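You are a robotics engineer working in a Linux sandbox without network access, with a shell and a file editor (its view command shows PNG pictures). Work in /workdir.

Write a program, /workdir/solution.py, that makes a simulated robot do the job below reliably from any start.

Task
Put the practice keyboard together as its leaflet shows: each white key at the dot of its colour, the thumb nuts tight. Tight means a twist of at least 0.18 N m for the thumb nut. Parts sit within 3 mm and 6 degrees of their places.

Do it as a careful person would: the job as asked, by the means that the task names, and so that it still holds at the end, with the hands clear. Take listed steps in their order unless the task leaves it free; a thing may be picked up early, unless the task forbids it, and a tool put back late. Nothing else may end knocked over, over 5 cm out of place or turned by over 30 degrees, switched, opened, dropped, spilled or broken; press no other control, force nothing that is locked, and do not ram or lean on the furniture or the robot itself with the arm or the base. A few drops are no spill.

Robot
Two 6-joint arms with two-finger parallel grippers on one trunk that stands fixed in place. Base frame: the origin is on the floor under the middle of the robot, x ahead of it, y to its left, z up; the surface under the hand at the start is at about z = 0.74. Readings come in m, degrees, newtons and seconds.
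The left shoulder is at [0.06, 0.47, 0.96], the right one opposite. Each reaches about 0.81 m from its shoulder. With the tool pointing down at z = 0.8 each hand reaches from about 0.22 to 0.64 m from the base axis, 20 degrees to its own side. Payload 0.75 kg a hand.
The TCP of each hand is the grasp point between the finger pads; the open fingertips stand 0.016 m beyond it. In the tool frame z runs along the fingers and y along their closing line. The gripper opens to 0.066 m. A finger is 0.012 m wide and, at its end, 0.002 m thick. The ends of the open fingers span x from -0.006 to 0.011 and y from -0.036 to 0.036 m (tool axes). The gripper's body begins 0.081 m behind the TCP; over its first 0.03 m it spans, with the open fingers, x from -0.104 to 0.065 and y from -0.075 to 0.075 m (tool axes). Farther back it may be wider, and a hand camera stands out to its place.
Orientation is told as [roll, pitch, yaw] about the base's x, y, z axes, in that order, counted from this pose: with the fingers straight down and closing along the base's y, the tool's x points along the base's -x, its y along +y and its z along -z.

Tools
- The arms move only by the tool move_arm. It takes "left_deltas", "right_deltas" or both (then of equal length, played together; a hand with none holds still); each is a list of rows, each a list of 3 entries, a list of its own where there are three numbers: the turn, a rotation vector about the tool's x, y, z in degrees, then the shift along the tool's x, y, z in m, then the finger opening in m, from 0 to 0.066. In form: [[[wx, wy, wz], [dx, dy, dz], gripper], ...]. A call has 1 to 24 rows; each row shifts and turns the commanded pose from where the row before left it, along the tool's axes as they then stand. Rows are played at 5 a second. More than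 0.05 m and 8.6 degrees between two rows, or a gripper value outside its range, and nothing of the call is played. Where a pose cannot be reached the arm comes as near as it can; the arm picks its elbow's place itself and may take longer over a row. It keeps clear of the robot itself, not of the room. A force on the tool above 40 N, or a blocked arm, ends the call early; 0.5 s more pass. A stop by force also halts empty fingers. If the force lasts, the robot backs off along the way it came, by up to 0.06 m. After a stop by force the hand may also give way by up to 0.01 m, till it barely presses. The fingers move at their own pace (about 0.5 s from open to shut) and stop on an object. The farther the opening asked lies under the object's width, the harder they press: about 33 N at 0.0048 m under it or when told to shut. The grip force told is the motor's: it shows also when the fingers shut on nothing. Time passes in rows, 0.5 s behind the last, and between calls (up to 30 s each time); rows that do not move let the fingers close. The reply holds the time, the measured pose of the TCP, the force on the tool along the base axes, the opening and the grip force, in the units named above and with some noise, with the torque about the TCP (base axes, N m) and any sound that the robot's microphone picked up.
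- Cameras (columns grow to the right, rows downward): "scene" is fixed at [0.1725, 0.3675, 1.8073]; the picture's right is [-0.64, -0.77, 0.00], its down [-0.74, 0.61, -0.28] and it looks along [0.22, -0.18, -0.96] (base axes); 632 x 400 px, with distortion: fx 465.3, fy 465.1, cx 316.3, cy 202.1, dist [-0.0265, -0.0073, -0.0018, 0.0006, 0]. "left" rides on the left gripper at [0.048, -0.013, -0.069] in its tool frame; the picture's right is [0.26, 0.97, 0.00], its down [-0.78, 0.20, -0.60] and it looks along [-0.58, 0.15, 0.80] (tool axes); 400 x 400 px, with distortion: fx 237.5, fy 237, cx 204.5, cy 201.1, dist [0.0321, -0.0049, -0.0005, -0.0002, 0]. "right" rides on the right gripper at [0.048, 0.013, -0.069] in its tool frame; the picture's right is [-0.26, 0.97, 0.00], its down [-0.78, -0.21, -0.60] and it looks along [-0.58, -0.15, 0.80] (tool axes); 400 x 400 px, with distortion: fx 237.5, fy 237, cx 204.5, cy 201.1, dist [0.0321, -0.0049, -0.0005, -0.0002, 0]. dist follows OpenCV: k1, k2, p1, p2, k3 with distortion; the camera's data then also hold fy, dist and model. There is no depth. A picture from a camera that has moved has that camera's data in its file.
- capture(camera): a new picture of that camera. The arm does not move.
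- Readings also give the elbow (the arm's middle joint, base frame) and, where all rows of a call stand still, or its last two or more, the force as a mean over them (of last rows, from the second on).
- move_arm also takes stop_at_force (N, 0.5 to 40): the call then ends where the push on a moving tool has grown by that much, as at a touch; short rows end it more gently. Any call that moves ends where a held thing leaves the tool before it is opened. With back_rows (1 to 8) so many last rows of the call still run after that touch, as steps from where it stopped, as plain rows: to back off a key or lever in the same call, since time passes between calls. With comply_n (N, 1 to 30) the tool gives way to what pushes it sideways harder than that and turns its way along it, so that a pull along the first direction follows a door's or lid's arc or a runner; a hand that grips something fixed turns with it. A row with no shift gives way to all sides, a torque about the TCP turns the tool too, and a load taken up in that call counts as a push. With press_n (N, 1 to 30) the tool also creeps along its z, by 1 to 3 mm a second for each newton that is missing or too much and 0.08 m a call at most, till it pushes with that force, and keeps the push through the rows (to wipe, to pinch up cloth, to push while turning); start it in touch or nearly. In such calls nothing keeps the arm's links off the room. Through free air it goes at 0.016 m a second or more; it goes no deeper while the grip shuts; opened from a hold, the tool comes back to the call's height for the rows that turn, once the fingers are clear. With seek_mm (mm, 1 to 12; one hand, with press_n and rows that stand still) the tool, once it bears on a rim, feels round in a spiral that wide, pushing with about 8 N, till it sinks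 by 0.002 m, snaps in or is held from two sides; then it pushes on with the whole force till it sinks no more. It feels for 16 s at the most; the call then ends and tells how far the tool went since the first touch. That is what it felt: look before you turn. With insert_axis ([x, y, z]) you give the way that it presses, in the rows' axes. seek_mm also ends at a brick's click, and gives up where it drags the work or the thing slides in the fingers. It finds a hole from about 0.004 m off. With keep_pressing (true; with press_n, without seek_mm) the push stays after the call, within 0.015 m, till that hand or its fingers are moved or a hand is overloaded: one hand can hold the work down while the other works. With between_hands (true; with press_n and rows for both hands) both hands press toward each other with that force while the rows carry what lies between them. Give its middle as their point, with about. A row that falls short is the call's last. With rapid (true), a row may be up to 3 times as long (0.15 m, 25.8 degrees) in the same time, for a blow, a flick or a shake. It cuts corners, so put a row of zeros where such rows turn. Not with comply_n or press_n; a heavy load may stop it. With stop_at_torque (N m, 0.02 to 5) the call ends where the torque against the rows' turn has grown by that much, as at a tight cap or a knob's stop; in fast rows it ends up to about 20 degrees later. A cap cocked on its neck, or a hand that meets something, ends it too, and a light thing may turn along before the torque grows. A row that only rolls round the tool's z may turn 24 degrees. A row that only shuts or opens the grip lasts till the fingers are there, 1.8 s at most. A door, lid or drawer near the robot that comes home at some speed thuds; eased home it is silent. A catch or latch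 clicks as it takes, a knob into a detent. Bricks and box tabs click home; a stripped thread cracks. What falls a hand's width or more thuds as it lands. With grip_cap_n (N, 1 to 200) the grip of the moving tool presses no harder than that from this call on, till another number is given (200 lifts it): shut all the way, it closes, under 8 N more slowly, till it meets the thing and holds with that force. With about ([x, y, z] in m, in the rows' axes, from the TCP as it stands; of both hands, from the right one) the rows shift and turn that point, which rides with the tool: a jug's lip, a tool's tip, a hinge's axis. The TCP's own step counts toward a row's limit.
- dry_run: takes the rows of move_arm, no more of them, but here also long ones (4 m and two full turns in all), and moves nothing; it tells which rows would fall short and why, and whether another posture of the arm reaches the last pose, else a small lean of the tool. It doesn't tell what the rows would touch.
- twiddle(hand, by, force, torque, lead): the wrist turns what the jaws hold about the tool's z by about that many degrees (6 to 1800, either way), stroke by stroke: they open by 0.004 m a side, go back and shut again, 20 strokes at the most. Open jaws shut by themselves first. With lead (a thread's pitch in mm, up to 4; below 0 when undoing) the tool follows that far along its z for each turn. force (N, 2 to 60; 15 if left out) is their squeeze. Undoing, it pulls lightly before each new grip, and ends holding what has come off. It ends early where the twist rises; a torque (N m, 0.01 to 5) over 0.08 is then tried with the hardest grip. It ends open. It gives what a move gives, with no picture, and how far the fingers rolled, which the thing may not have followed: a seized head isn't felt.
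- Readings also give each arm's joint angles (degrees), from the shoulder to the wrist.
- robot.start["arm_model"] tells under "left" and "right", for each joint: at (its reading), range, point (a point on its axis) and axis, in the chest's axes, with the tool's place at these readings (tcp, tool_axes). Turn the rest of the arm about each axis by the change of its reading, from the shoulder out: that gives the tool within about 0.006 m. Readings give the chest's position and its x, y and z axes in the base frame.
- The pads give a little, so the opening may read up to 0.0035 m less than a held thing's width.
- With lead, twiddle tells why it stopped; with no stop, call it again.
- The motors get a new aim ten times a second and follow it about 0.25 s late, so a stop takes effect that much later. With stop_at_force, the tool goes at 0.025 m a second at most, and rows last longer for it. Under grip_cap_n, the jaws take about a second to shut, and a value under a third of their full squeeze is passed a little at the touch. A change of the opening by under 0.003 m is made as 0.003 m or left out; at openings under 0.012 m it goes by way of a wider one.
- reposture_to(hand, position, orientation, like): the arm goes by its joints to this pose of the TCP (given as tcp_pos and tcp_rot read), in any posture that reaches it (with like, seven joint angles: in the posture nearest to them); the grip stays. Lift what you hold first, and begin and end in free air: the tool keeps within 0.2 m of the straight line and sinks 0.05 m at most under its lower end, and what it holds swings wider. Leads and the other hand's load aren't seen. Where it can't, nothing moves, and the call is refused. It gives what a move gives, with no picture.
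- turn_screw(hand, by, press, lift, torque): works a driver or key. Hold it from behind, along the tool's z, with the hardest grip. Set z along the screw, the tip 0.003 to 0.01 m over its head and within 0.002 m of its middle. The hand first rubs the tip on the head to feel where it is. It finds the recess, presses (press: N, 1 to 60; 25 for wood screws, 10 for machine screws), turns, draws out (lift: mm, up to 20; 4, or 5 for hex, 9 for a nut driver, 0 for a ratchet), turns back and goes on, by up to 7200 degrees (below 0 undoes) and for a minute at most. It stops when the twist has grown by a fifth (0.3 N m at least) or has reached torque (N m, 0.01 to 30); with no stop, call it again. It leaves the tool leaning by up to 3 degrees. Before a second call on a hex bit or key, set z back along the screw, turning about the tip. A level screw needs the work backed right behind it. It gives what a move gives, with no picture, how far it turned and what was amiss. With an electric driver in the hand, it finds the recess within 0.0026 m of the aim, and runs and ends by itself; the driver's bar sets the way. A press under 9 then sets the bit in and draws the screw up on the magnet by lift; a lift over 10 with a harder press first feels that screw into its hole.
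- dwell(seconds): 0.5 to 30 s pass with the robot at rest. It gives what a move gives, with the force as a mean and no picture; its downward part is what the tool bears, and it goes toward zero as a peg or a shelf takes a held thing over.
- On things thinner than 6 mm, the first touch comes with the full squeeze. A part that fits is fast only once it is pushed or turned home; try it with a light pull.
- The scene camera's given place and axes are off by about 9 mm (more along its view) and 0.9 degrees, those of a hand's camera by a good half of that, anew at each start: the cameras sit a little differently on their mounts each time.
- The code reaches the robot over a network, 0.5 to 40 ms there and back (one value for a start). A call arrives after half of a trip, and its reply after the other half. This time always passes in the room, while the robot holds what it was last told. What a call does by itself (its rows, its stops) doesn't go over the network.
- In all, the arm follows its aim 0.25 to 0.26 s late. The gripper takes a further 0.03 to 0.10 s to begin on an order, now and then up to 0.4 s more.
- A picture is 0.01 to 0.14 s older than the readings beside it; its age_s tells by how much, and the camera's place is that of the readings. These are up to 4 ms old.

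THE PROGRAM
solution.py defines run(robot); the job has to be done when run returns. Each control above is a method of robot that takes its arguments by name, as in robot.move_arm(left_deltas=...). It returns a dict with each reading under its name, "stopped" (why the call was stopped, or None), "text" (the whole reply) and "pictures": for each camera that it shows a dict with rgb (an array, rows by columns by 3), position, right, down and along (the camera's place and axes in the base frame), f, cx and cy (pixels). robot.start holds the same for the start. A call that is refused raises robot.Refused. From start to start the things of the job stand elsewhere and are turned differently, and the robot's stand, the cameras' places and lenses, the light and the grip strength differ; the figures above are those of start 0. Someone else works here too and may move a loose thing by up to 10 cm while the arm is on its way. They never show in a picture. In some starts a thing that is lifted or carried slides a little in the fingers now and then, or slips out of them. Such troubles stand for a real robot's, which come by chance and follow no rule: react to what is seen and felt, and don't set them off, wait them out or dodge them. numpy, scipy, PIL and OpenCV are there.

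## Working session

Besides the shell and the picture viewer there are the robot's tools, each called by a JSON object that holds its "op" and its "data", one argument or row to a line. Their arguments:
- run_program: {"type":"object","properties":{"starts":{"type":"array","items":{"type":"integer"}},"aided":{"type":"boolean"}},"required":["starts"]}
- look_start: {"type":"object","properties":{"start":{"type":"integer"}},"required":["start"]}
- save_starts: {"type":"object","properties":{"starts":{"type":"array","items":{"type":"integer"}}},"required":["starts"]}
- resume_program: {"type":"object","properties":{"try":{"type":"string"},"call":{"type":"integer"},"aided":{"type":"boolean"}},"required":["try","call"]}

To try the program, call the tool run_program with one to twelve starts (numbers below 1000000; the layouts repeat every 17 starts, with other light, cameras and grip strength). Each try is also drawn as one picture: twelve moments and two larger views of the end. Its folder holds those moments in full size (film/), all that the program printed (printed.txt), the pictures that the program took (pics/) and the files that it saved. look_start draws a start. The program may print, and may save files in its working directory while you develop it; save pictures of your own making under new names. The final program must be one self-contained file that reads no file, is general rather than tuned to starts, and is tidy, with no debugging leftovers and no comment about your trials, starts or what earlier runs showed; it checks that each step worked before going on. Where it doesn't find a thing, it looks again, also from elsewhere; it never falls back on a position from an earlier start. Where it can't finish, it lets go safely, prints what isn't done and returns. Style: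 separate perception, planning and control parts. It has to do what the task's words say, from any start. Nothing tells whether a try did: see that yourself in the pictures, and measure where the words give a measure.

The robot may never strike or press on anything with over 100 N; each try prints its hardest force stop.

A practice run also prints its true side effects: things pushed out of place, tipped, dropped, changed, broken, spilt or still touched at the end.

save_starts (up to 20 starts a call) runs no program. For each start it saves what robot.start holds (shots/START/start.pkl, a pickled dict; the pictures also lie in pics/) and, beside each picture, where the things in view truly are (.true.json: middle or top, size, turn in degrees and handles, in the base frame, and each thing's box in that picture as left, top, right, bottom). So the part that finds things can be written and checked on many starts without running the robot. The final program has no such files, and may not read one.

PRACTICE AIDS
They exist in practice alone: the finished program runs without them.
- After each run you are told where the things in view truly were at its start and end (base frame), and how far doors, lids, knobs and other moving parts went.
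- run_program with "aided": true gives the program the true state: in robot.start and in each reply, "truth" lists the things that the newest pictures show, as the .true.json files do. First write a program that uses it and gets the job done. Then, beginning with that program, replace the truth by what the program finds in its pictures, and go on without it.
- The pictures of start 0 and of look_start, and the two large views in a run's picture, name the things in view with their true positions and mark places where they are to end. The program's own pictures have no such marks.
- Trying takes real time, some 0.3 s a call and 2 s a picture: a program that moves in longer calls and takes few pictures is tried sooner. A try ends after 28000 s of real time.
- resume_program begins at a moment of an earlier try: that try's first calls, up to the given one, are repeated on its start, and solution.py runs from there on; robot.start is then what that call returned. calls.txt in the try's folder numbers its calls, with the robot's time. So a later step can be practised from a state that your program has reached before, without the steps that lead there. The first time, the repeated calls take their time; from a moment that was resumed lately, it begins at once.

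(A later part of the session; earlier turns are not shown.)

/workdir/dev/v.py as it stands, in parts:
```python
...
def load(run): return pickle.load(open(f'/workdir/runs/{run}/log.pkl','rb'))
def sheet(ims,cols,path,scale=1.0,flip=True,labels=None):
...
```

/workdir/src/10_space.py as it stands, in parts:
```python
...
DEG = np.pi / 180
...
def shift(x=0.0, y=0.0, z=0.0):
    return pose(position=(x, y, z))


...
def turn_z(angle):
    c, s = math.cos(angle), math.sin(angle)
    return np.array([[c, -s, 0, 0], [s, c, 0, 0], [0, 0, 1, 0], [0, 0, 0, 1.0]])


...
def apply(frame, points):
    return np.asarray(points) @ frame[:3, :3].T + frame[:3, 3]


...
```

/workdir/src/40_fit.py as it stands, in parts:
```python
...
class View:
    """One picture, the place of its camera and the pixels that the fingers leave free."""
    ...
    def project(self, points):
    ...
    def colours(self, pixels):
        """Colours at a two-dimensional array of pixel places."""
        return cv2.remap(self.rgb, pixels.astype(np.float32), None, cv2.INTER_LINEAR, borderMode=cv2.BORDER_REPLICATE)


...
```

```bash
cd /workdir; cat dev/geo.py dev/v.py dev/G.json
```

```text
import os; os.environ['OPENBLAS_NUM_THREADS']='1'
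import sys; sys.path.insert(0,'/workdir/dev')
from v import *
import kin0,json,time
def _t(r,g,b,s=(0.5,0.12,0.14)): l=np.log(np.array([r,g,b])+8.); return (l.mean(),l[0]-l[1],l[2]-l[1])+s
LOOKS=dict(anything=_t(80,85,85,(0.8,0.4,0.45)),walnut=_t(85,58,47),maple=_t(170,140,85),white=_t(190,192,186),black=_t(35,37,40),steel=_t(95,92,92,(0.6,.12,.12)),hole=_t(40,28,15,(.6,.25,.3)),felt=_t(62,112,55),crimson=_t(125,40,45),red=_t(130,45,45),brass=_t(140,120,45,(.5,.15,.3)),lead=_t(120,122,125),do=_t(185,60,60),re=_t(215,125,55),mi=_t(215,185,50),fa=_t(60,125,65),sol=_t(45,130,135),la=_t(50,80,160),si=_t(100,60,135))
for f in ('00_head','10_space','20_shapes','40_fit'): exec(open(f'/workdir/src/{f}.py').read())
np.set_printoptions(precision=2,suppress=True,linewidth=200)
NOTES_=['do','re','mi','fa','sol','la','si'];SL=[0,2,4,5,7,9,11]
G=dict(bh=20,bx=122,by=112,dotx=-110,dotr=9,wp=23.5,f0=-74,f1=-49,fy=82,fz=22,px=18,rw=6,ry=82,rz=28,rf=1,pp=13.708,pr=2,pz=53,gx=81,gz=53,gr=2,k0=90,k1=106,kz=30,ky=82,sx=48,sy=97,sr=3,sz=85,dx=-51,dy=97,dr=3,dz=32,
 kh=18,hw=22,hl=44,tw=12.5,wl=104.5,wt=1.5,kd=16.4,kdr=8.5,hx=114.2,hxl=6,hyw=5.5,slx=178,sll=9,slw=5.5,l1=192,l2=204.5,lr=4,kl=210,ks=13.708,
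 sl=164,sw=12.3,sb=62,st0=0.5,st1=61,stw=10.5,sh=29,shx=68.2,ssx=132,sl1=146,sl2=158.5,
 cl=210,cw=25,ch=36,c1=45,c2=144,cr=3.7,cr2=3.7,Rl=222,Rw=24,Rh=16,Rx=97,Rr=3.7,nr=12,nz0=6,nz=14,nc=7,nh=2.7)
if os.path.exists('/workdir/dev/G.json'): G.update(json.load(open('/workdir/dev/G.json')))
def solids(name,g):
    globals().update({'_'+k:v for k,v in g.items()}); e=0.03
    if name=='bed':
        s=[box('walnut',(-_bx,_bx),(-_by,_by),(0,_bh)),box('felt',(_f0,_f1),(-_fy,_fy),(_bh,_fz)),box('maple',around(_px,_rw),(-_ry,_ry),(_bh,_rz-_rf)),box('crimson',around(_px,_rw),(-_ry,_ry),(_rz-_rf,_rz)),box('maple',(_k0,_k1),(-_ky,_ky),(_bh,_kz-_rf)),box('felt',(_k0,_k1),(-_ky,_ky),(_kz-_rf,_kz))]
        s+=[rod(n,_dotx,(3-i)*_wp,_dotr,(_bh-3,_bh+e)) for i,n in enumerate(NOTES_)]
        for i in range(12): s+=pin('steel',_px,(5.5-i)*_pp,_pr,(_rz,_pz))+pin('steel',_gx,(5.5-i)*_pp,_gr,(_bh,_gz))
        for k in(-1,1): s+=[rod('steel',_sx,k*_sy,_sr,(_bh,_sz))]+pin('steel',_dx,k*_dy,_dr,(_bh,_dz))
        return s
    if name in NOTES_:
        i=NOTES_.index(name);y=(5.5-SL[i])*_ks-(3-i)*_wp;t=around(y,_tw)
        return [box('white',(0,_hl),around(0,_hw),(0,_kh)),box('white',(_hl,_wl),t,(_kh-_wt,_kh)),box('maple',(_hl,_wl),t,(0,_kh-_wt)),box('maple',(_wl,_kl),t,(0,_kh)),rod(name,_kd,0,_kdr,(9,_kh+e)),box('hole',around(_hx,_hxl),around(y,_hyw),(-e,_kh+e)),box('hole',around(_slx,_sll),around(y,_slw),(-e,_kh+e)),rod('lead',_l1,y,_lr,(9,_kh+e)),rod('lead',_l2,y,_lr,(9,_kh+e))]
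    if name=='sharp':
        t=around(0,_sw)
        return [box('black',(0,_sb),t,(0,_kh)),box('black',(_st0,_st1),around(0,_stw),(_kh,_sh)),box('maple',(_sb,_sl),t,(0,_kh)),box('hole',around(_shx,_hxl),around(0,_hyw),(-e,_kh+e)),box('hole',around(_ssx,_sll),around(0,_slw),(-e,_kh+e)),rod('lead',_sl1,0,_lr,(9,_kh+e)),rod('lead',_sl2,0,_lr,(9,_kh+e))]
    if name=='cheek': return [box('walnut',(0,_cl),around(0,_cw),(0,_ch)),rod('hole',_c1,0,_cr,(-e,_ch+e)),rod('hole',_c2,0,_cr2,(-e,_ch+e))]
    if name=='rail': return [box('red',around(0,_Rl),around(0,_Rw),(0,_Rh))]+[rod('hole',k*_Rx,0,_Rr,(-e,_Rh+e)) for k in(-1,1)]
    if name=='nut': return [rod('brass',0,0,_nr,(_nz0,_nz)),rod('brass',0,0,_nc,(0,_nz0)),rod('hole',0,0,_nh,(-e,_nz+e))]
class B:
    def __init__(s,name,T): s.name=name;s.pose=T;s.shape=Shape(solids(name,G))
def world():
    W=[B('bed',shift(430,100,749))]+[B(n,shift(335,y,749)) for n,y in zip(NOTES_,(427,298,513,255,384,470,341))]+[B('sharp',shift(371,-52-39*i,749)) for i in range(5)]
    W+=[B('cheek',shift(335,-309,749)),B('cheek',shift(265,-279,749)@turn_z(92*DEG)@shift(-105)),B('rail',shift(262,352,749)@turn_z(93*DEG)),B('nut',shift(242,-118,749)),B('nut',shift(320,-160,749))]
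    return W
def openmask(side):
    m=np.ones((400,400),np.uint8)
    for P in ([(0,0),(95,0),(145,235),(120,255),(0,185)],[(400,0),(365,0),(250,235),(245,295),(400,285)]): cv2.fillPoly(m,[np.array(P)],0)
    m=m[::-1,::-1] if side=='left' else m[::-1]
    return np.ascontiguousarray(m)
def overlay(view,z=3):
    im=cv2.resize(view.rgb.astype(np.uint8),None,fx=z,fy=z,interpolation=cv2.INTER_CUBIC);E=view.edges;g,b=E.gaps(0.7)
    for p,w in zip(view.project(E.points()),b): cv2.circle(im,tuple(np.rint(((p+.5)*z-.5)*4).astype(int)),5,(0,255,0) if w>.5 else (255,0,255),-1,cv2.LINE_AA,2)
    return im
import pickle,cv2,numpy as np,glob,os
def load(run): return pickle.load(open(f'/workdir/runs/{run}/log.pkl','rb'))
def sheet(ims,cols,path,scale=1.0,flip=True,labels=None):
    out=[]
    for i,im in enumerate(ims):
        im=np.ascontiguousarray(im[::-1,::-1,::-1] if flip else im[:,:,::-1])
        if scale!=1: im=cv2.resize(im,None,fx=scale,fy=scale,interpolation=cv2.INTER_CUBIC if scale>1 else cv2.INTER_AREA)
        cv2.putText(im,str(labels[i] if labels else i),(3,16),0,0.55,(0,255,255),1)
        out.append(im)
    while len(out)%cols: out.append(out[0]*0)
    cv2.imwrite(path,np.vstack([np.hstack(out[i:i+cols]) for i in range(0,len(out),cols)]))
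{"bh": 16.586300662447226, "bx": 121.63456116619346, "by": 111.24310836482606, "dotx": -109.16907959416092, "dotr": 8.989849924650933, "wp": 23.481404192413716, "f0": -73.97067611603421, "f1": -46.00150754587678, "fy": 82.60326474661215, "fz": 19.487075329495827, "px": 19.389354048019538, "rw": 6.466875990152418, "ry": 82.79633516785236, "rz": 25.772446983829358, "rf": 0.2, "pp": 13.754093271142823, "pr": 1.5231050268908786, "pz": 53.58979554384138, "gx": 82.59729532467355, "gz": 47.48387853080136, "gr": 1.6378790416431754, "k0": 94.5750266659591, "k1": 110.90320394363091, "kz": 26.49893644140835, "ky": 82.87192061526166, "sx": 50.63486461962545, "sy": 97.90732512155418, "sr": 2.6440489701982317, "sz": 82.96066545961602, "dx": -50.19553377374069, "dy": 98.32285726401575, "dr": 2.55856009764612, "dz": 30.496734381327816, "kh": 18, "hw": 21.478260503831674, "hl": 44.300520590090855, "tw": 13.015604969233976, "wl": 105.1695539603089, "wt": 0.4007132175361691, "kd": 16.922727686339837, "kdr": 8.827274102676983, "hx": 114.25016548270695, "hxl": 6.429518719706697, "hyw": 4.567560033590753, "slx": 177.242825467249, "sll": 8.279258847993136, "slw": 4.43502957901996, "l1": 191.345774054812, "l2": 203.33021336200082, "lr": 4.039090467499514, "kl": 210.043593872323, "ks": 13.66513006193881, "sl": 163.6404743176651, "sw": 12.484269726060077, "sb": 58.54265980050654, "st0": 3.858219400982008, "st1": 58.52767497611489, "stw": 10.067513114914282, "sh": 28.550867374853972, "shx": 67.71173305024595, "ssx": 130.70899344776325, "sl1": 144.82507451352097, "sl2": 156.84381051172417, "cl": 208.81760021936262, "cw": 24.545198340075675, "ch": 36.112213166201165, "c1": 44.969340242457164, "c2": 144.73866064091834, "cr": 2.651875494390714, "cr2": 2.534334465175528, "Rl": 223.9071197178069, "Rw":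 23.56544505687581, "Rh": 15.316227105095688, "Rx": 99.37724122615933, "Rr": 3.886136359453988, "nr": 12.449766883309783, "nz0": 4.412227422582675, "nz": 14.810569497114017, "nc": 7, "nh": 3.159122945098004}
```

View /workdir/start0/pics/000_scene.png

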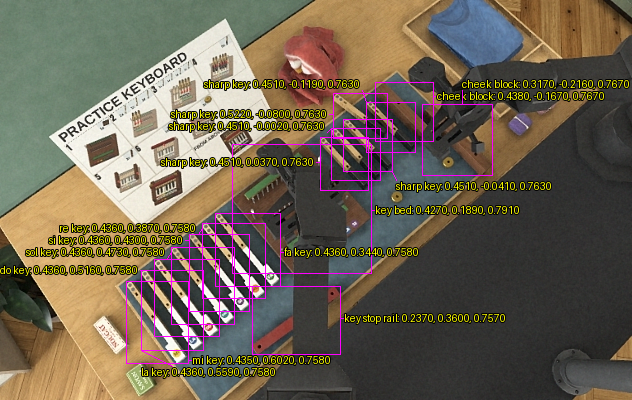

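```bash
cd /workdir; ls shots/5 shots/5/pics pics runs/005_start5 runs/004_start5 | head -80; python3 -c "
import json
t=json.load(open('shots/5/pics/000_scene.true.json'))
print(json.dumps(t)[:3500])
"; cat dev/ba1.py dev/k2.py
```

```text
pics:
a.png
b.png
m0.png
m1.png

runs/004_start5:
calls.txt
film
film.png
log.pkl
pics
printed.txt
solution.py

runs/005_start5:
calls.txt
film
film.png
log.pkl
pics
printed.txt
solution.py

shots/5:
pics
start.pkl

shots/5/pics:
000_left.json
000_left.png
000_left.true.json
000_right.json
000_right.png
000_right.true.json
000_scene.json
000_scene.png
000_scene.true.json
{"time_s": 0.0, "things": [{"name": "key bed", "centre": [0.43, 0.1, 0.791], "size": [0.224, 0.244, 0.085], "yaw": -90.0, "tilt": 0, "foot_top_z": [0.749, 0.834], "box": [259, 141, 388, 238]}, {"name": "do key", "centre": [0.44, 0.427, 0.758], "size": [0.022, 0.21, 0.018], "yaw": -90.0, "tilt": 0, "foot_top_z": [0.749, 0.767], "box": [213, 284, 326, 324]}, {"name": "re key", "centre": [0.44, 0.298, 0.758], "size": [0.022, 0.21, 0.018], "yaw": -90.0, "tilt": 0, "foot_top_z": [0.749, 0.767], "box": [244, 236, 345, 270]}, {"name": "mi key", "centre": [0.44, 0.513, 0.758], "size": [0.022, 0.21, 0.018], "yaw": -90.0, "tilt": 0, "foot_top_z": [0.749, 0.767], "box": [191, 317, 310, 368]}, {"name": "fa key", "centre": [0.44, 0.255, 0.758], "size": [0.022, 0.21, 0.018], "yaw": -90.0, "tilt": 0, "foot_top_z": [0.749, 0.767], "box": [252, 223, 351, 255]}, {"name": "sol key", "centre": [0.44, 0.384, 0.758], "size": [0.022, 0.21, 0.018], "yaw": -90.0, "tilt": 0, "foot_top_z": [0.749, 0.767], "box": [224, 266, 333, 305]}, {"name": "la key", "centre": [0.44, 0.47, 0.758], "size": [0.022, 0.21, 0.018], "yaw": -90.0, "tilt": 0, "foot_top_z": [0.749, 0.767], "box": [203, 299, 318, 346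]}, {"name": "si key", "centre": [0.44, 0.341, 0.758], "size": [0.022, 0.21, 0.018], "yaw": -90.0, "tilt": 0, "foot_top_z": [0.749, 0.767], "box": [236, 248, 339, 287]}, {"name": "sharp key", "centre": [0.453, -0.052, 0.763], "size": [0.012, 0.164, 0.029], "yaw": -90.0, "tilt": 0, "foot_top_z": [0.749, 0.778], "box": [305, 148, 367, 166]}, {"name": "sharp key", "centre": [0.453, -0.091, 0.763], "size": [0.012, 0.164, 0.029], "yaw": -90.0, "tilt": 0, "foot_top_z": [0.749, 0.778], "box": [310, 140, 370, 158]}, {"name": "sharp key", "centre": [0.453, -0.13, 0.763], "size": [0.012, 0.164, 0.029], "yaw": -90.0, "tilt": 0, "foot_top_z": [0.749, 0.778], "box": [314, 133, 373, 150]}, {"name": "sharp key", "centre": [0.453, -0.169, 0.763], "size": [0.012, 0.164, 0.029], "yaw": -90.0, "tilt": 0, "foot_top_z": [0.749, 0.778], "box": [318, 126, 376, 143]}, {"name": "sharp key", "centre": [0.453, -0.208, 0.763], "size": [0.012, 0.164, 0.029], "yaw": -90.0, "tilt": 0, "foot_top_z": [0.749, 0.778], "box": [322, 120, 379, 136]}, {"name": "cheek block", "centre": [0.265, -0.279, 0.767], "size": [0.025, 0.21, 0.036], "yaw": 2.0, "tilt": 0, "foot_top_z": [0.749, 0.785], "box": [411, 101, 428, 148]}, {"name": "cheek block", "centre": [0.44, -0.309, 0.767], "size": [0.025, 0.21, 0.036], "yaw": -90.0, "tilt": 0, "foot_top_z": [0.749, 0.785], "box": [329, 97, 399, 122]}, {"name": "key stop rail", "centre": [0.262, 0.352, 0.757], "size": [0.222, 0.024, 0.016], "yaw": 93.0, "tilt": 0, "foot_top_z": [0.749, 0.765], "box": [356, 248, 389, 351]}]}
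from geo import *
from scipy.optimize import least_squares
from xlib import rpy
rng=np.random.default_rng(0)
def mm(T): T=T.copy();T[:3,3]*=1000;return T
def views(run):
    out=[];last={}
    for k,e in enumerate(load(run)):
        if e['kind']=='move': last=e['d']
        elif e['cam']!='scene':
            s=e['cam'];v=View(e['d']['pictures'][s]);v.free=openmask(s);v.side=s;v.tag=e['tag'];v.run=run;v.d=last;v.told=v.pose.copy();v.cmd=mm(pose(e['cR'],e['cp']))
            v.q=kin0.joints(last,s);v.tcp=mm(pose(rpy(*last[s+'_tcp_rot']),last[s+'_tcp_pos']));v.key=(run,k);out.append(v)
    return out
RUNS=['004_start5','004_start22','004_start39']
if __name__=='__main__':
  W=world();res={}
  for run in RUNS:
    V=views(run)
    for side in('left','right'):
        U=[v for v in V if v.side==side and v.tag!='fing'];M=inverse(U[0].tcp)@U[0].told
        pred=lambda v,x: mm(kin0.fk(v.q+x[:6]*DEG,side))@M@from_twist(x[6:]*[1,1,1,DEG,DEG,DEG])
        def tr(v,x,reaches):
            v.pose=pred(v,x);r=fit_edges(v,W,[Freedom([v],v.pose,[8,8,8,3,3,3])],reaches=reaches,spacing=8);return sum(s*n for s,n in r.values())/max(1,sum(n for s,n in r.values()))
        sig=np.array([2,1,1,1.5,1.5,1.5,3,3,3,.5,.5,.5]);x=np.zeros(12);done=[]
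        for v in U:
            best=(0,None)
            for t in range(60 if not done else 12):
                s=tr(v,x+(rng.normal(size=12)*sig*(1 if not done else .4) if t else 0),(16,8,3))
                if s>best[0]: best=(s,v.pose)
                if s>0.56: break
            v.pose=best[1];v.s=best[0]
            if v.s>0.5: done.append(v);res[v.key]=v.pose
            if done: x=least_squares(lambda x:np.r_[x/sig,np.ravel([to_twist(inverse(pred(u,x))@u.pose)/[1.5,1.5,1.5,.007,.007,.007] for u in done])],x,loss='soft_l1',max_nfev=5).x
        print(run,side,x,np.array([v.s for v in U if v.tag[0]!='j']),flush=True)
  pickle.dump(res,open('dev/cams1.pkl','wb'))
from ba1 import *
D=pickle.load(open('dev/kin.pkl','rb'))
def m_(T): T=T.copy();T[:3,3]/=1000;return T
S=np.array([1,1,1,DEG,DEG,DEG])
def lever(q):
    e=.3059*np.sin(q[1]+.196);f=q[1]+q[2]-np.pi/2;w=.3*np.cos(f)
    T=kin0.fk(np.r_[0,q[1:]],'left');t=T[:3,2]*.1
    ax3=np.array([np.cos(f),0,-np.sin(f)]);ax4=kin0.ry(f)@kin0.rx(q[3])@[0,1,0];m=np.cross(t,[0,0,-1])
    return np.array([0,e*2.6+w*1.5+t[0],w*1.5+t[0],m@ax3,m@ax4,0])
for r in RUNS:
  for side in('left','right'):
    U=[d for d in D if d['run']==r and d['side']==side and d['n']>330]
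    for d in U: d['q']=kin0.ik(m_(d['tcp']),side);d['qc']=kin0.ik(m_(d['cmd']),side);d['lv']=lever(d['q'])
    M=inverse(U[0]['tcp'])@U[0]['told']
    def res(x,U):
        return np.array([(lambda P,Q:np.r_[Q[:3,3]-P[:3,3],to_twist(Q@inverse(P))[3:]/DEG])(mm(kin0.fk(d['q']+(x[:6]+x[12:18]*d['lv'])*DEG,side)),d['cam']@inverse(M@from_twist(x[6:12]*S))) for d in U])
    A=[d for d in U if d['tag'][0]!='j']
    for sg in(1e-3,3):
        sig=np.r_[[3]*6,5,5,5,.5,.5,.5,[sg]*6]
        x=least_squares(lambda x:np.r_[x/sig,(res(x,A)/[1,1,1,.3,.3,.3]).ravel()],np.zeros(18),loss='soft_l1').x
        print(r,side,x,'rms',1.48*np.median(np.abs(res(x,A)),0))
    if r==RUNS[0] and side=='left':
        Mx=M@from_twist(x[6:12]*S)
        for d in U[:24:2]+U[36:]:
            qt=kin0.ik(m_(d['cam']@inverse(Mx)),side);print(d['tag'],((qt-d['q'])/DEG-x[:6]-x[12:]*d['lv']),(d['q']-d['qc'])/DEG,res(x,[d])[0,:3])
    if 'MM' not in globals(): MM={}
    MM[r,side]=M@from_twist(x[6:12]*S);print('MOUNT',r,side,MM[r,side][:3,3],M[:3,3],Rotation.from_matrix(MM[r,side][:3,:3]).as_euler('ZXZ',degrees=True))
pickle.dump(MM,open('dev/mounts.pkl','wb'))
```

```bash
cd /workdir; cat dev/x2.py; cat > /tmp/a.py <<'E'
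import sys; sys.path.insert(0,'dev')
from v import *
L=[e for e in load('004_start5') if e['kind']!='move' and e['cam']!='scene']
print([(i,e['cam'][0],e['tag']) for i,e in enumerate(L)])
idx=[0,3,6,9,12,15,18,21,24,27,30,33]
sheet([L[i]['d']['pictures'][L[i]['cam']]['rgb'] for i in idx],4,'pics/a.png',labels=[str(i)+L[i]['tag'] for i in idx])
E
python3 /tmp/a.py
```

```text
def jgo(a,p,r,g=None,**kw):
    T=pose(rpy(*r),p); q1=ik(T,a.side)
    if q1 is None or abs(q1[5])>3.0 or q1[4]>2.15: print('skip',p,r,q1); return False
    q0=ik(pose(a.cR,a.cp),a.side)
    if g is not None: a.g=g
    n=1
    while True:
        Ts=[fk(q0+(q1-q0)*i/n,a.side) for i in range(n+1)]
        D=[inv(Ts[i])@Ts[i+1] for i in range(n)]
        rows=[[Rot.from_matrix(x[:3,:3]).as_rotvec(degrees=True).tolist(),x[:3,3].tolist(),a.g] for x in D]
        if max(np.linalg.norm(x[0]) for x in rows)<8.4 and max(np.linalg.norm(x[1]) for x in rows)<0.04: break
        n+=1
    for i in range(0,n,24): d=a.r.move_arm(**{a.side+'_deltas':rows[i:i+24]})
    a.cp=T[:3,3].copy();a.cR=T[:3,:3].copy();a.upd(d)
    LOG.append(dict(kind='move',side=a.side,cp=a.cp,cR=a.cR,d={k:v for k,v in d.items() if k!='pictures'}))
    print(a.side,p,r,np.round(np.degrees(joints(d,a.side)-q1),2),d['stopped'])
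    return True
def run(robot):
    L=A(robot,'left'); R=A(robot,'right')
    jgo(R,[0.3,-0.3,1.05],(0,0,0))
    views=[([0.33,0.12,0.98],(0,10,-15)),([0.35,0.12,0.93],(0,0,-15)),([0.36,0.11,0.87],(0,10,-15)),([0.33,0.13,0.82],(0,0,-15)),([0.34,0.06,0.82],(0,0,-15)),([0.40,0.17,0.83],(0,0,-15)),([0.45,0.15,0.85],(0,0,-15)),([0.45,0.07,0.86],(0,-5,-15)),([0.48,0.15,0.87],(0,15,-15)),([0.42,0.13,0.95],(0,25,-15)),([0.42,0.17,0.88],(0,0,-60)),([0.45,0.2,0.88],(0,0,-105)),([0.43,0.22,0.87],(-20,0,-105)),([0.49,0.16,0.9],(0,0,-150)),([0.5,0.12,0.9],(0,-15,-190)),([0.5,0.1,0.88],(0,-30,-195)),([0.4,0.1,0.88],(0,-30,-195)),([0.4,0.15,0.9],(0,0,-90)),([0.4,0.08,0.9],(0,0,30)),([0.42,0.06,0.88],(0,0,75)),([0.36,0.1,0.9],(-25,0,-15)),([0.36,0.14,0.9],(20,0,-15)),([0.28,0.25,0.92],(0,0,-50)),([0.3,0.35,0.95],(0,0,-75)),([0.55,0.3,0.95],(0,0,-130)),([0.26,0.05,0.9],(0,0,0))]
    for p,r in views:
        if jgo(L,p,r): L.cap('bed')
    for p,r in [([0.38,0.3,0.88],(0,10,-15)),([0.38,0.29,0.81],(0,0,-15)),([0.46,0.29,0.81],(0,0,-15)),([0.51,0.3,0.81],(0,10,-15)),([0.38,0.38,0.81],(0,10,-15)),([0.38,0.47,0.81],(0,10,-15)),([0.46,0.44,0.82],(0,20,-15)),([0.44,0.42,0.87],(0,0,-105)),([0.44,0.5,0.83],(0,0,-105)),([0.44,0.3,0.86],(0,0,75)),([0.3,0.35,0.87],(0,0,-80)),([0.3,0.3,0.84],(0,0,-150))]:
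        if jgo(L,p,r): L.cap('white')
    jgo(L,[0.4,0.3,0.95],(0,0,-15))
    jgo(L,[0.58,0.27,0.92],(0,-20,-15))
    for g in (0.066,0.045,0.035,0.025,0.012,0.0):
        L.go(g=g,hold=2); L.cap('fing')
    jgo(L,[0.37,0.12,0.9],(0,0,-15),g=0.066)
    jgo(L,[0.37,0.12,0.85],(0,0,-15))
    q=ik(pose(L.cR,L.cp),'left')
    for j in range(6):
        for sg,n in ((1,6),(-1,12),(1,6)):
            for i in range(n):
                q[j]+=np.radians(0.35*sg); T=fk(q,'left'); d=L.go(T[:3,3],T[:3,:3],quiet=True); LOG[-1]['tag']='j%d'%j
                if i%3==2: L.cap('j%d'%j)
    jgo(L,[0.37,0.12,0.9],(0,0,-15))
    for i in range(4):
        L.go(hold=10); LOG[-1]['tag']='creep'
    jgo(L,[0.3,0.45,1.05],(0,0,0))
    L.cap('scene','scene')
    for p,r in [([0.33,-0.02,0.92],(0,0,60)),([0.33,0.0,0.87],(10,0,45)),([0.42,-0.02,0.88],(5,0,105)),([0.42,0.05,0.9],(25,0,105)),([0.36,0.05,0.9],(20,-10,15)),([0.3,-0.1,0.95],(0,0,70)),([0.5,-0.1,0.92],(0,0,120))]:
        if jgo(R,p,r): R.cap('bed')
    for p,r in [([0.42,-0.13,0.86],(0,10,15)),([0.47,-0.13,0.82],(0,10,15)),([0.45,-0.2,0.83],(0,0,105)),([0.45,-0.07,0.87],(0,0,-75)),([0.33,-0.13,0.82],(0,0,15)),([0.3,-0.16,0.80],(0,-10,15)),([0.30,-0.15,0.80],(30,0,105)),([0.4,-0.3,0.87],(0,15,15)),([0.44,-0.29,0.85],(0,0,-75)),([0.3,-0.27,0.88],(0,0,-100))]:
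        if jgo(R,p,r): R.cap('right')
    jgo(R,[0.4,-0.3,0.95],(0,0,0))
    jgo(R,[0.66,-0.3,0.93],(0,-20,15))
    for g in (0.066,0.045,0.035,0.025,0.012,0.0):
        R.go(g=g,hold=2); R.cap('fing')
    dump()
[(0, 'l', 'bed'), (1, 'l', 'bed'), (2, 'l', 'bed'), (3, 'l', 'bed'), (4, 'l', 'bed'), (5, 'l', 'bed'), (6, 'l', 'bed'), (7, 'l', 'bed'), (8, 'l', 'bed'), (9, 'l', 'bed'), (10, 'l', 'bed'), (11, 'l', 'bed'), (12, 'l', 'bed'), (13, 'l', 'bed'), (14, 'l', 'bed'), (15, 'l', 'bed'), (16, 'l', 'bed'), (17, 'l', 'bed'), (18, 'l', 'bed'), (19, 'l', 'bed'), (20, 'l', 'bed'), (21, 'l', 'bed'), (22, 'l', 'bed'), (23, 'l', 'bed'), (24, 'l', 'white'), (25, 'l', 'white'), (26, 'l', 'white'), (27, 'l', 'white'), (28, 'l', 'white'), (29, 'l', 'white'), (30, 'l', 'white'), (31, 'l', 'white'), (32, 'l', 'white'), (33, 'l', 'white'), (34, 'l', 'white'), (35, 'l', 'white'), (36, 'l', 'fing'), (37, 'l', 'fing'), (38, 'l', 'fing'), (39, 'l', 'fing'), (40, 'l', 'fing'), (41, 'l', 'fing'), (42, 'l', 'j0'), (43, 'l', 'j0'), (44, 'l', 'j0'), (45, 'l', 'j0'), (46, 'l', 'j0'), (47, 'l', 'j0'), (48, 'l', 'j0'), (49, 'l', 'j0'), (50, 'l', 'j1'), (51, 'l', 'j1'), (52, 'l', 'j1'), (53, 'l', 'j1'), (54, 'l', 'j1'), (55, 'l', 'j1'), (56, 'l', 'j1'), (57, 'l', 'j1'), (58, 'l', 'j2'), (59, 'l', 'j2'), (60, 'l', 'j2'), (61, 'l', 'j2'), (62, 'l', 'j2'), (63, 'l', 'j2'), (64, 'l', 'j2'), (65, 'l', 'j2'), (66, 'l', 'j3'), (67, 'l', 'j3'), (68, 'l', 'j3'), (69, 'l', 'j3'), (70, 'l', 'j3'), (71, 'l', 'j3'), (72, 'l', 'j3'), (73, 'l', 'j3'), (74, 'l', 'j4'), (75, 'l', 'j4'), (76, 'l', 'j4'), (77, 'l', 'j4'), (78, 'l', 'j4'), (79, 'l', 'j4'), (80, 'l', 'j4'), (81, 'l', 'j4'), (82, 'l', 'j5'), (83, 'l', 'j5'), (84, 'l', 'j5'), (85, 'l', 'j5'), (86, 'l', 'j5'), (87, 'l', 'j5'), (88, 'l', 'j5'), (89, 'l', 'j5'),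 (90, 'r', 'bed'), (91, 'r', 'bed'), (92, 'r', 'bed'), (93, 'r', 'bed'), (94, 'r', 'bed'), (95, 'r', 'bed'), (96, 'r', 'right'), (97, 'r', 'right'), (98, 'r', 'right'), (99, 'r', 'right'), (100, 'r', 'right'), (101, 'r', 'right'), (102, 'r', 'right'), (103, 'r', 'right'), (104, 'r', 'right'), (105, 'r', 'right'), (106, 'r', 'fing'), (107, 'r', 'fing'), (108, 'r', 'fing'), (109, 'r', 'fing'), (110, 'r', 'fing'), (111, 'r', 'fing')]
```

View /workdir/pics/a.png

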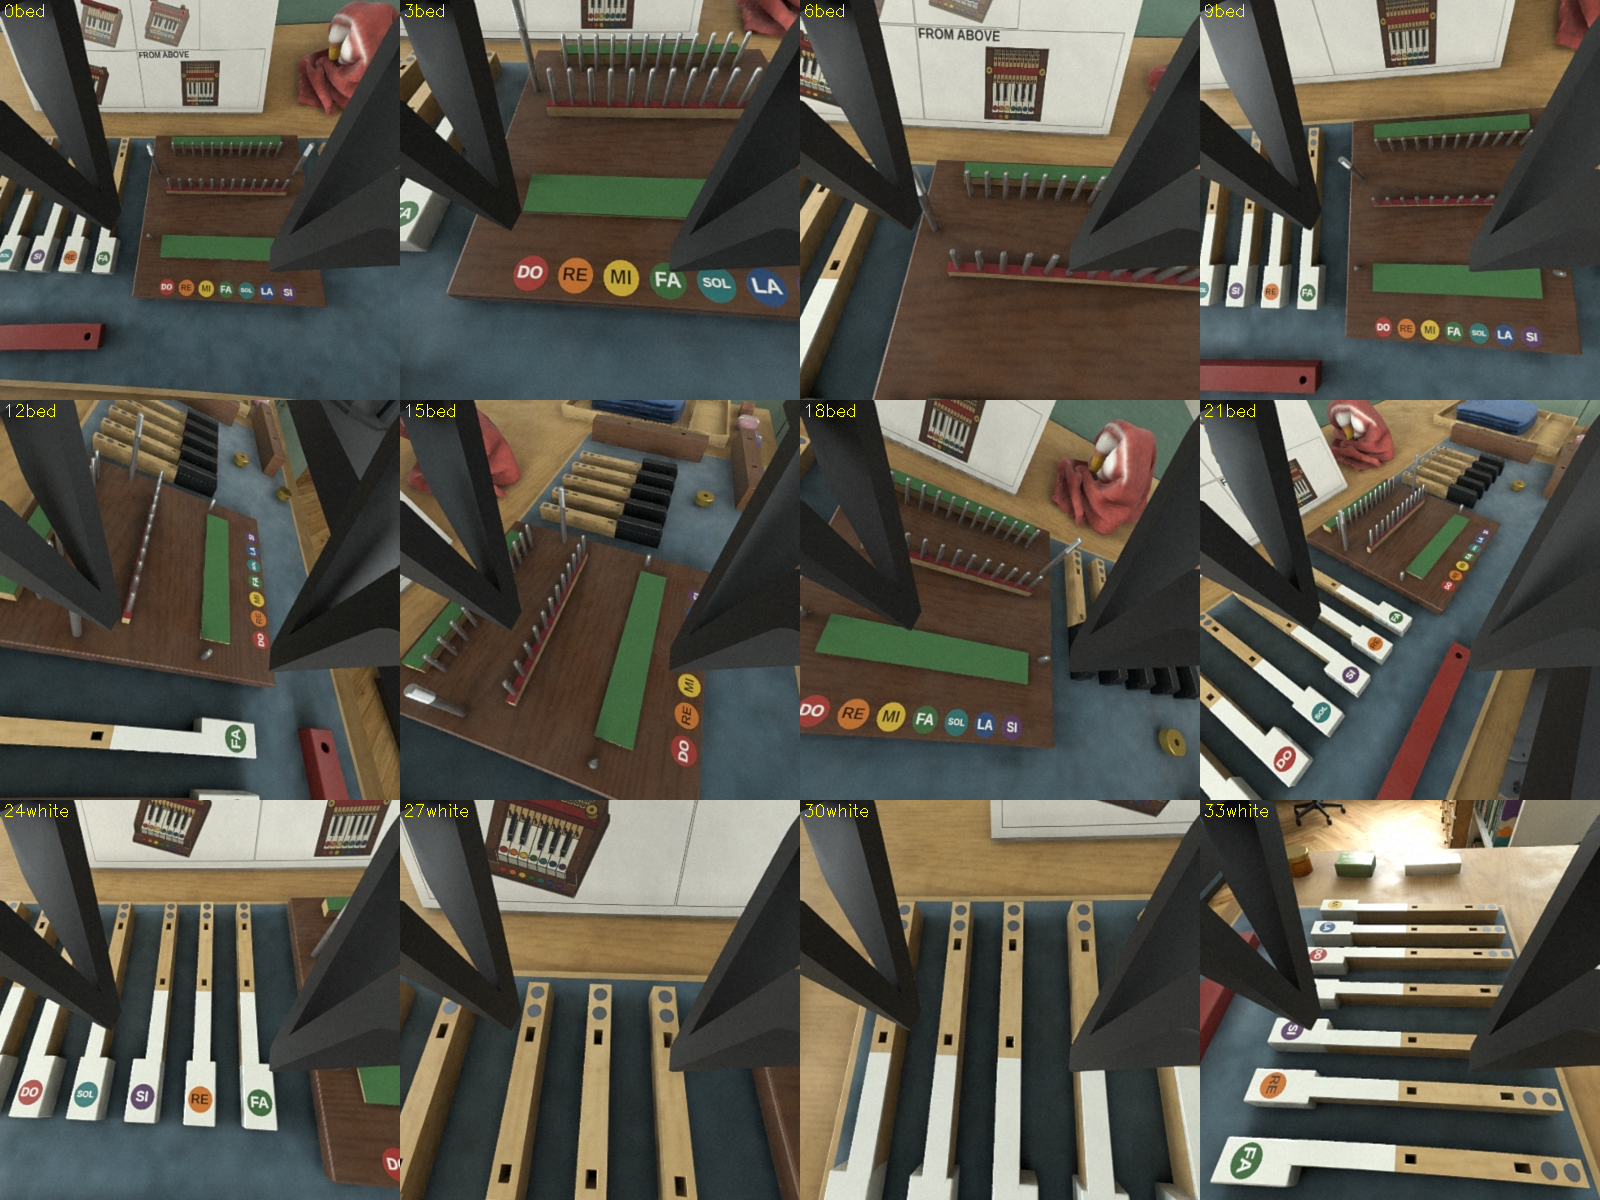

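```bash
cd /workdir; cat > dev/o1.py <<'E'
from geo import *
ims=[]
for s in range(17):
    st=pickle.load(open(f'shots/{s}/start.pkl','rb'));v=View(st['pictures']['scene'])
    X,Y=np.mgrid[740:100:-2.5,700:-600:-2.5];im=v.colours(v.project(np.dstack([X,Y,X*0+755]))).astype(np.uint8)
    px=lambda p:np.rint(np.c_[(700-p[:,1])/2.5,(740-p[:,0])/2.5]).astype(np.int32)
    for t in json.load(open(f'shots/{s}/pics/000_scene.true.json'))['things']:
        c=np.array(t['centre'])*1000;h=np.array(t['size'])*500
        P=apply(shift(*c)@turn_z(t['yaw']*DEG),np.array([[1,1,0],[1,-1,0],[-1,-1,0],[-1,1,0]])*h);cv2.polylines(im,[px(P)],True,(255,0,255),1)
    for y in(470,-470): cv2.circle(im,tuple(px(np.array([[60,y]]))[0].tolist()),int(580/2.5),(0,255,0),1)
    ims.append(im)
sheet(ims[:9],3,'pics/a.png',flip=False);sheet(ims[9:],3,'pics/b.png',flip=False,labels=range(9,17))
E
python3 dev/o1.py
```

```text
(no output)
```

View /workdir/pics/a.png

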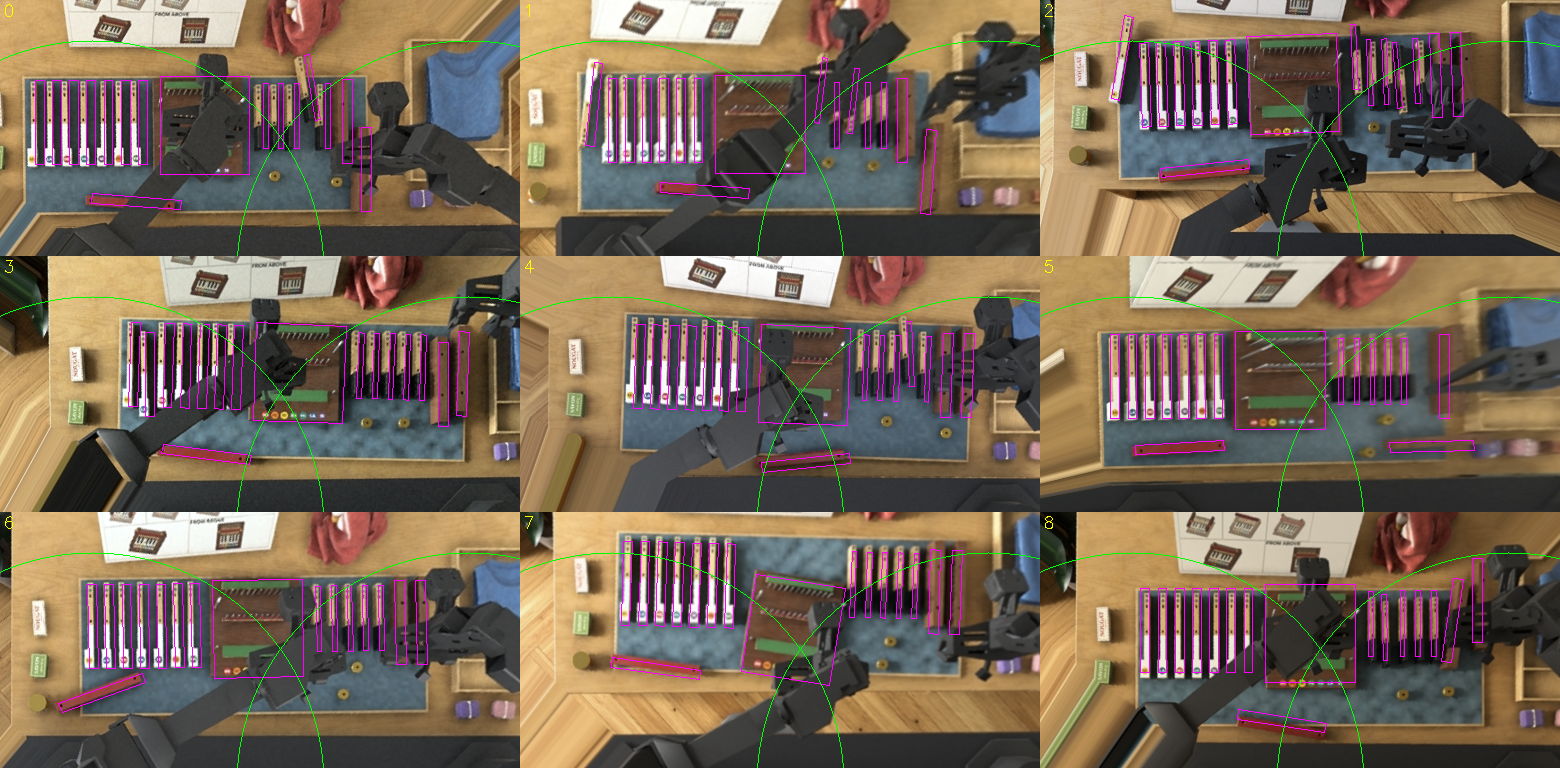

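View /workdir/pics/b.png

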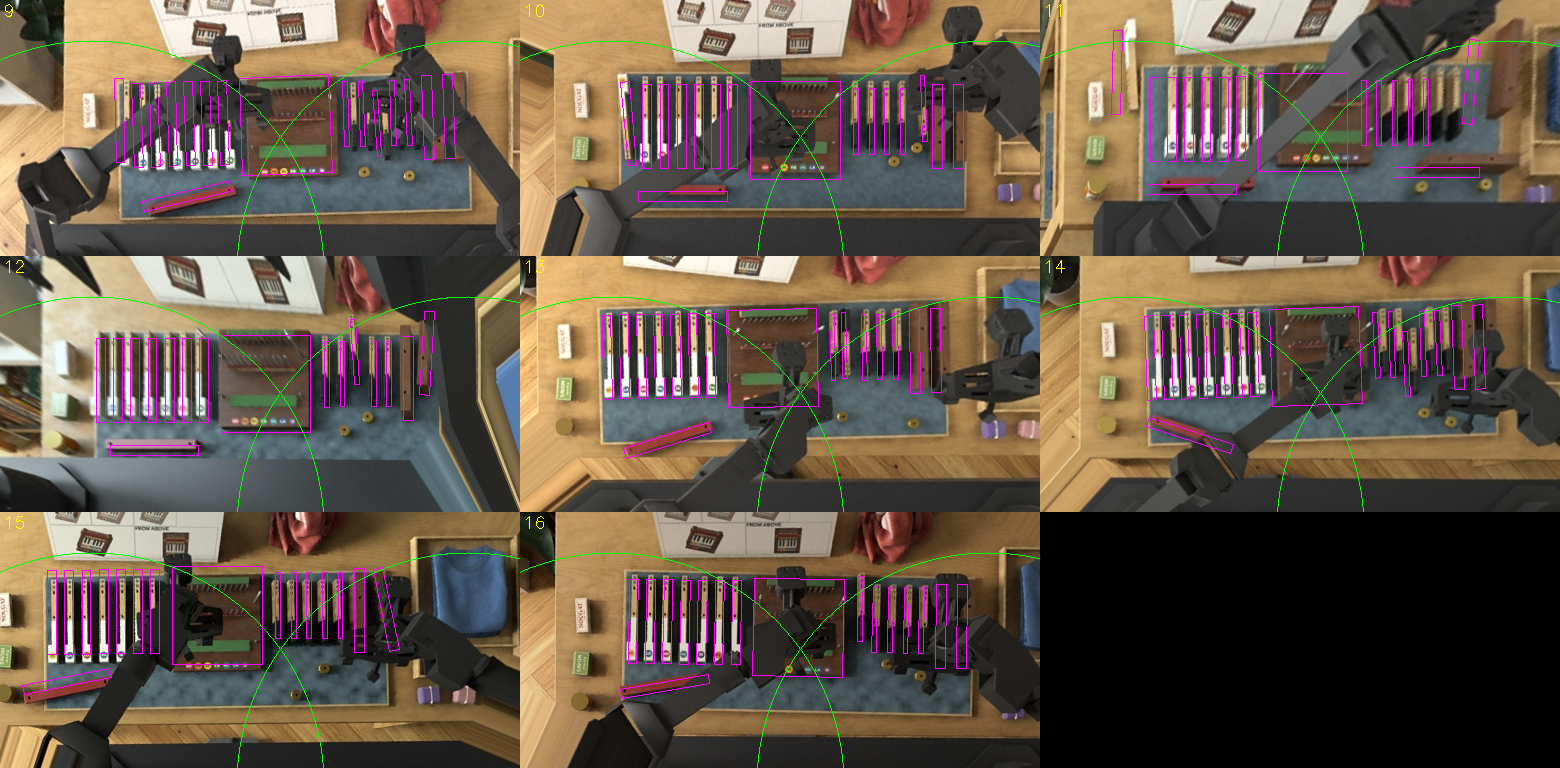

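```bash
cd /workdir; ls src dev | tr '\n' ' '; python3 - <<'E'
import pickle,numpy as np
np.set_printoptions(precision=3,suppress=True,linewidth=200)
st=pickle.load(open('shots/5/start.pkl','rb'))
print(st.keys()); print(st['arm_model']['left']['range'])
for s in range(17):
    st=pickle.load(open(f'shots/{s}/start.pkl','rb'))
    print(s,st['left_tcp_pos'],st['left_tcp_rot'],st['right_tcp_pos'],st['right_tcp_rot'],st['chest position'],np.array(st['pictures']['scene']['position']))
E
```

```text
dev: G.json G_freeI.json a3.py ba0.py ba1.py ba2.py cams0.pkl cams1.pkl cams2.pkl cams2_freeI.pkl f1.py geo.py k1.py k2.py kin.pkl kin0.py mounts.pkl o1.py t1.py t2.py v.py x1.py x2.py x3.py xlib.py  src: 00_head.py 10_space.py 15_looks.py 20_shapes.py 30_kinematics.py 40_fit.py 70_arm.py dict_keys(['stopped', 'text', 'clock', 'left_tcp_pos', 'left_tcp_rot', 'left_ft_force', 'left_wrist_torque', 'left_grip_width', 'left_gripper_force', 'left_joint angles', 'left_elbow', 'right_tcp_pos', 'right_tcp_rot', 'right_ft_force', 'right_wrist_torque', 'right_grip_width', 'right_gripper_force', 'right_joint angles', 'right_elbow', 'chest position', 'chest axes', 'pictures', 'arm_model'])
[[-175.0, 175.0], [-104.0, 70.0], [0.0, 0.0], [2.0, 178.0], [-175.0, 175.0], [-105.0, 126.0], [-175.0, 175.0]]
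0 [0.344, 0.2378, 1.0108] [0.4, 0.4, -0.1] [0.2862, -0.0478, 1.0409] [-0.7, 0.4, 0.1] [0.0001, -0.0, 0.96] [0.172 0.367 1.807]
1 [0.3085, 0.1744, 1.0698] [0.4, 0.3, -0.1] [0.3261, -0.1368, 0.9974] [-0.6, 0.3, 0.0] [-0.0001, 0.0, 0.9601] [-0.28   0.927  2.224]
2 [0.2749, 0.0938, 1.0714] [0.6, 0.3, 0.0] [0.333, -0.12, 0.9971] [-0.6, 0.5, 0.1] [0.0002, -0.0001, 0.96] [0.175 0.201 1.798]
3 [0.3467, 0.0711, 0.9892] [0.5, 0.4, 0.0] [0.4582, -0.3338, 1.0158] [-0.3, 0.5, 0.1] [0.0001, 0.0001, 0.9599] [0.127 0.143 1.771]
4 [0.2799, 0.0778, 1.0853] [0.6, 0.3, 0.0] [0.3566, -0.2862, 1.0217] [-0.3, 0.4, 0.1] [0.0001, -0.0, 0.96] [0.192 0.099 1.807]
5 [0.3192, 0.1531, 1.0347] [0.6, 0.4, -0.1] [0.3225, -0.147, 1.0305] [-0.5, 0.4, 0.1] [-0.0001, 0.0, 0.9599] [0.199 0.852 1.395]
6 [0.2779, 0.0824, 1.0611] [0.6, 0.4, -0.1] [0.3186, -0.1548, 1.0314] [-0.5, 0.4, 0.1] [-0.0, 0.0, 0.9601] [0.146 0.318 1.827]
7 [0.2805, 0.0728, 1.056] [0.7, 0.4, 0.0] [0.3458, -0.2356, 1.0228] [-0.4, 0.3, 0.1] [-0.0, -0.0, 0.9602] [0.228 0.278 1.804]
8 [0.3407, 0.0984, 1.0443] [0.7, 0.5, 0.0] [0.3635, -0.2069, 1.0459] [-0.4, 0.5, 0.0] [-0.0001, -0.0, 0.9599] [0.142 0.23  1.814]
9 [0.3492, 0.0583, 1.0112] [0.6, 0.4, -0.1] [0.3295, -0.258, 1.0816] [-0.4, 0.4, 0.0] [-0.0, -0.0, 0.9599] [-0.052 -0.177  2.093]
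10 [0.2765, 0.0871, 1.0655] [0.6, 0.5, -0.1] [0.3593, -0.2134, 1.0574] [-0.3, 0.5, 0.0] [0.0001, -0.0001, 0.9601] [0.113 0.109 1.808]
11 [0.3409, 0.0962, 0.9971] [0.6, 0.4, -0.1] [0.355, -0.2211, 1.0769] [-0.4, 0.4, 0.1] [-0.0, -0.0001, 0.9601] [-0.558  1.015  1.967]
12 [0.3275, 0.135, 1.0343] [0.6, 0.4, -0.1] [0.3482, -0.2318, 1.0407] [-0.3, 0.4, 0.0] [0.0001, 0.0, 0.9601] [-0.18  -0.483  1.437]
13 [0.3282, 0.1326, 0.995] [0.5, 0.4, -0.1] [0.3701, -0.1949, 1.0314] [-0.4, 0.5, 0.1] [0.0, -0.0001, 0.96] [0.299 0.352 1.784]
14 [0.3469, 0.0702, 0.9867] [0.7, 0.5, -0.1] [0.3097, -0.172, 1.0577] [-0.4, 0.4, 0.1] [-0.0001, -0.0001, 0.9598] [0.123 0.344 2.136]
15 [0.3761, 0.2634, 1.0054] [0.2, 0.5, 0.0] [0.3375, -0.1051, 0.9963] [-0.6, 0.5, 0.1] [0.0001, -0.0002, 0.96] [0.146 0.297 1.841]
16 [0.3491, 0.0605, 1.0059] [0.7, 0.5, -0.1] [0.3097, -0.1713, 1.071] [-0.5, 0.3, 0.0] [-0.0003, -0.0, 0.9601] [0.188 0.119 1.823]
```

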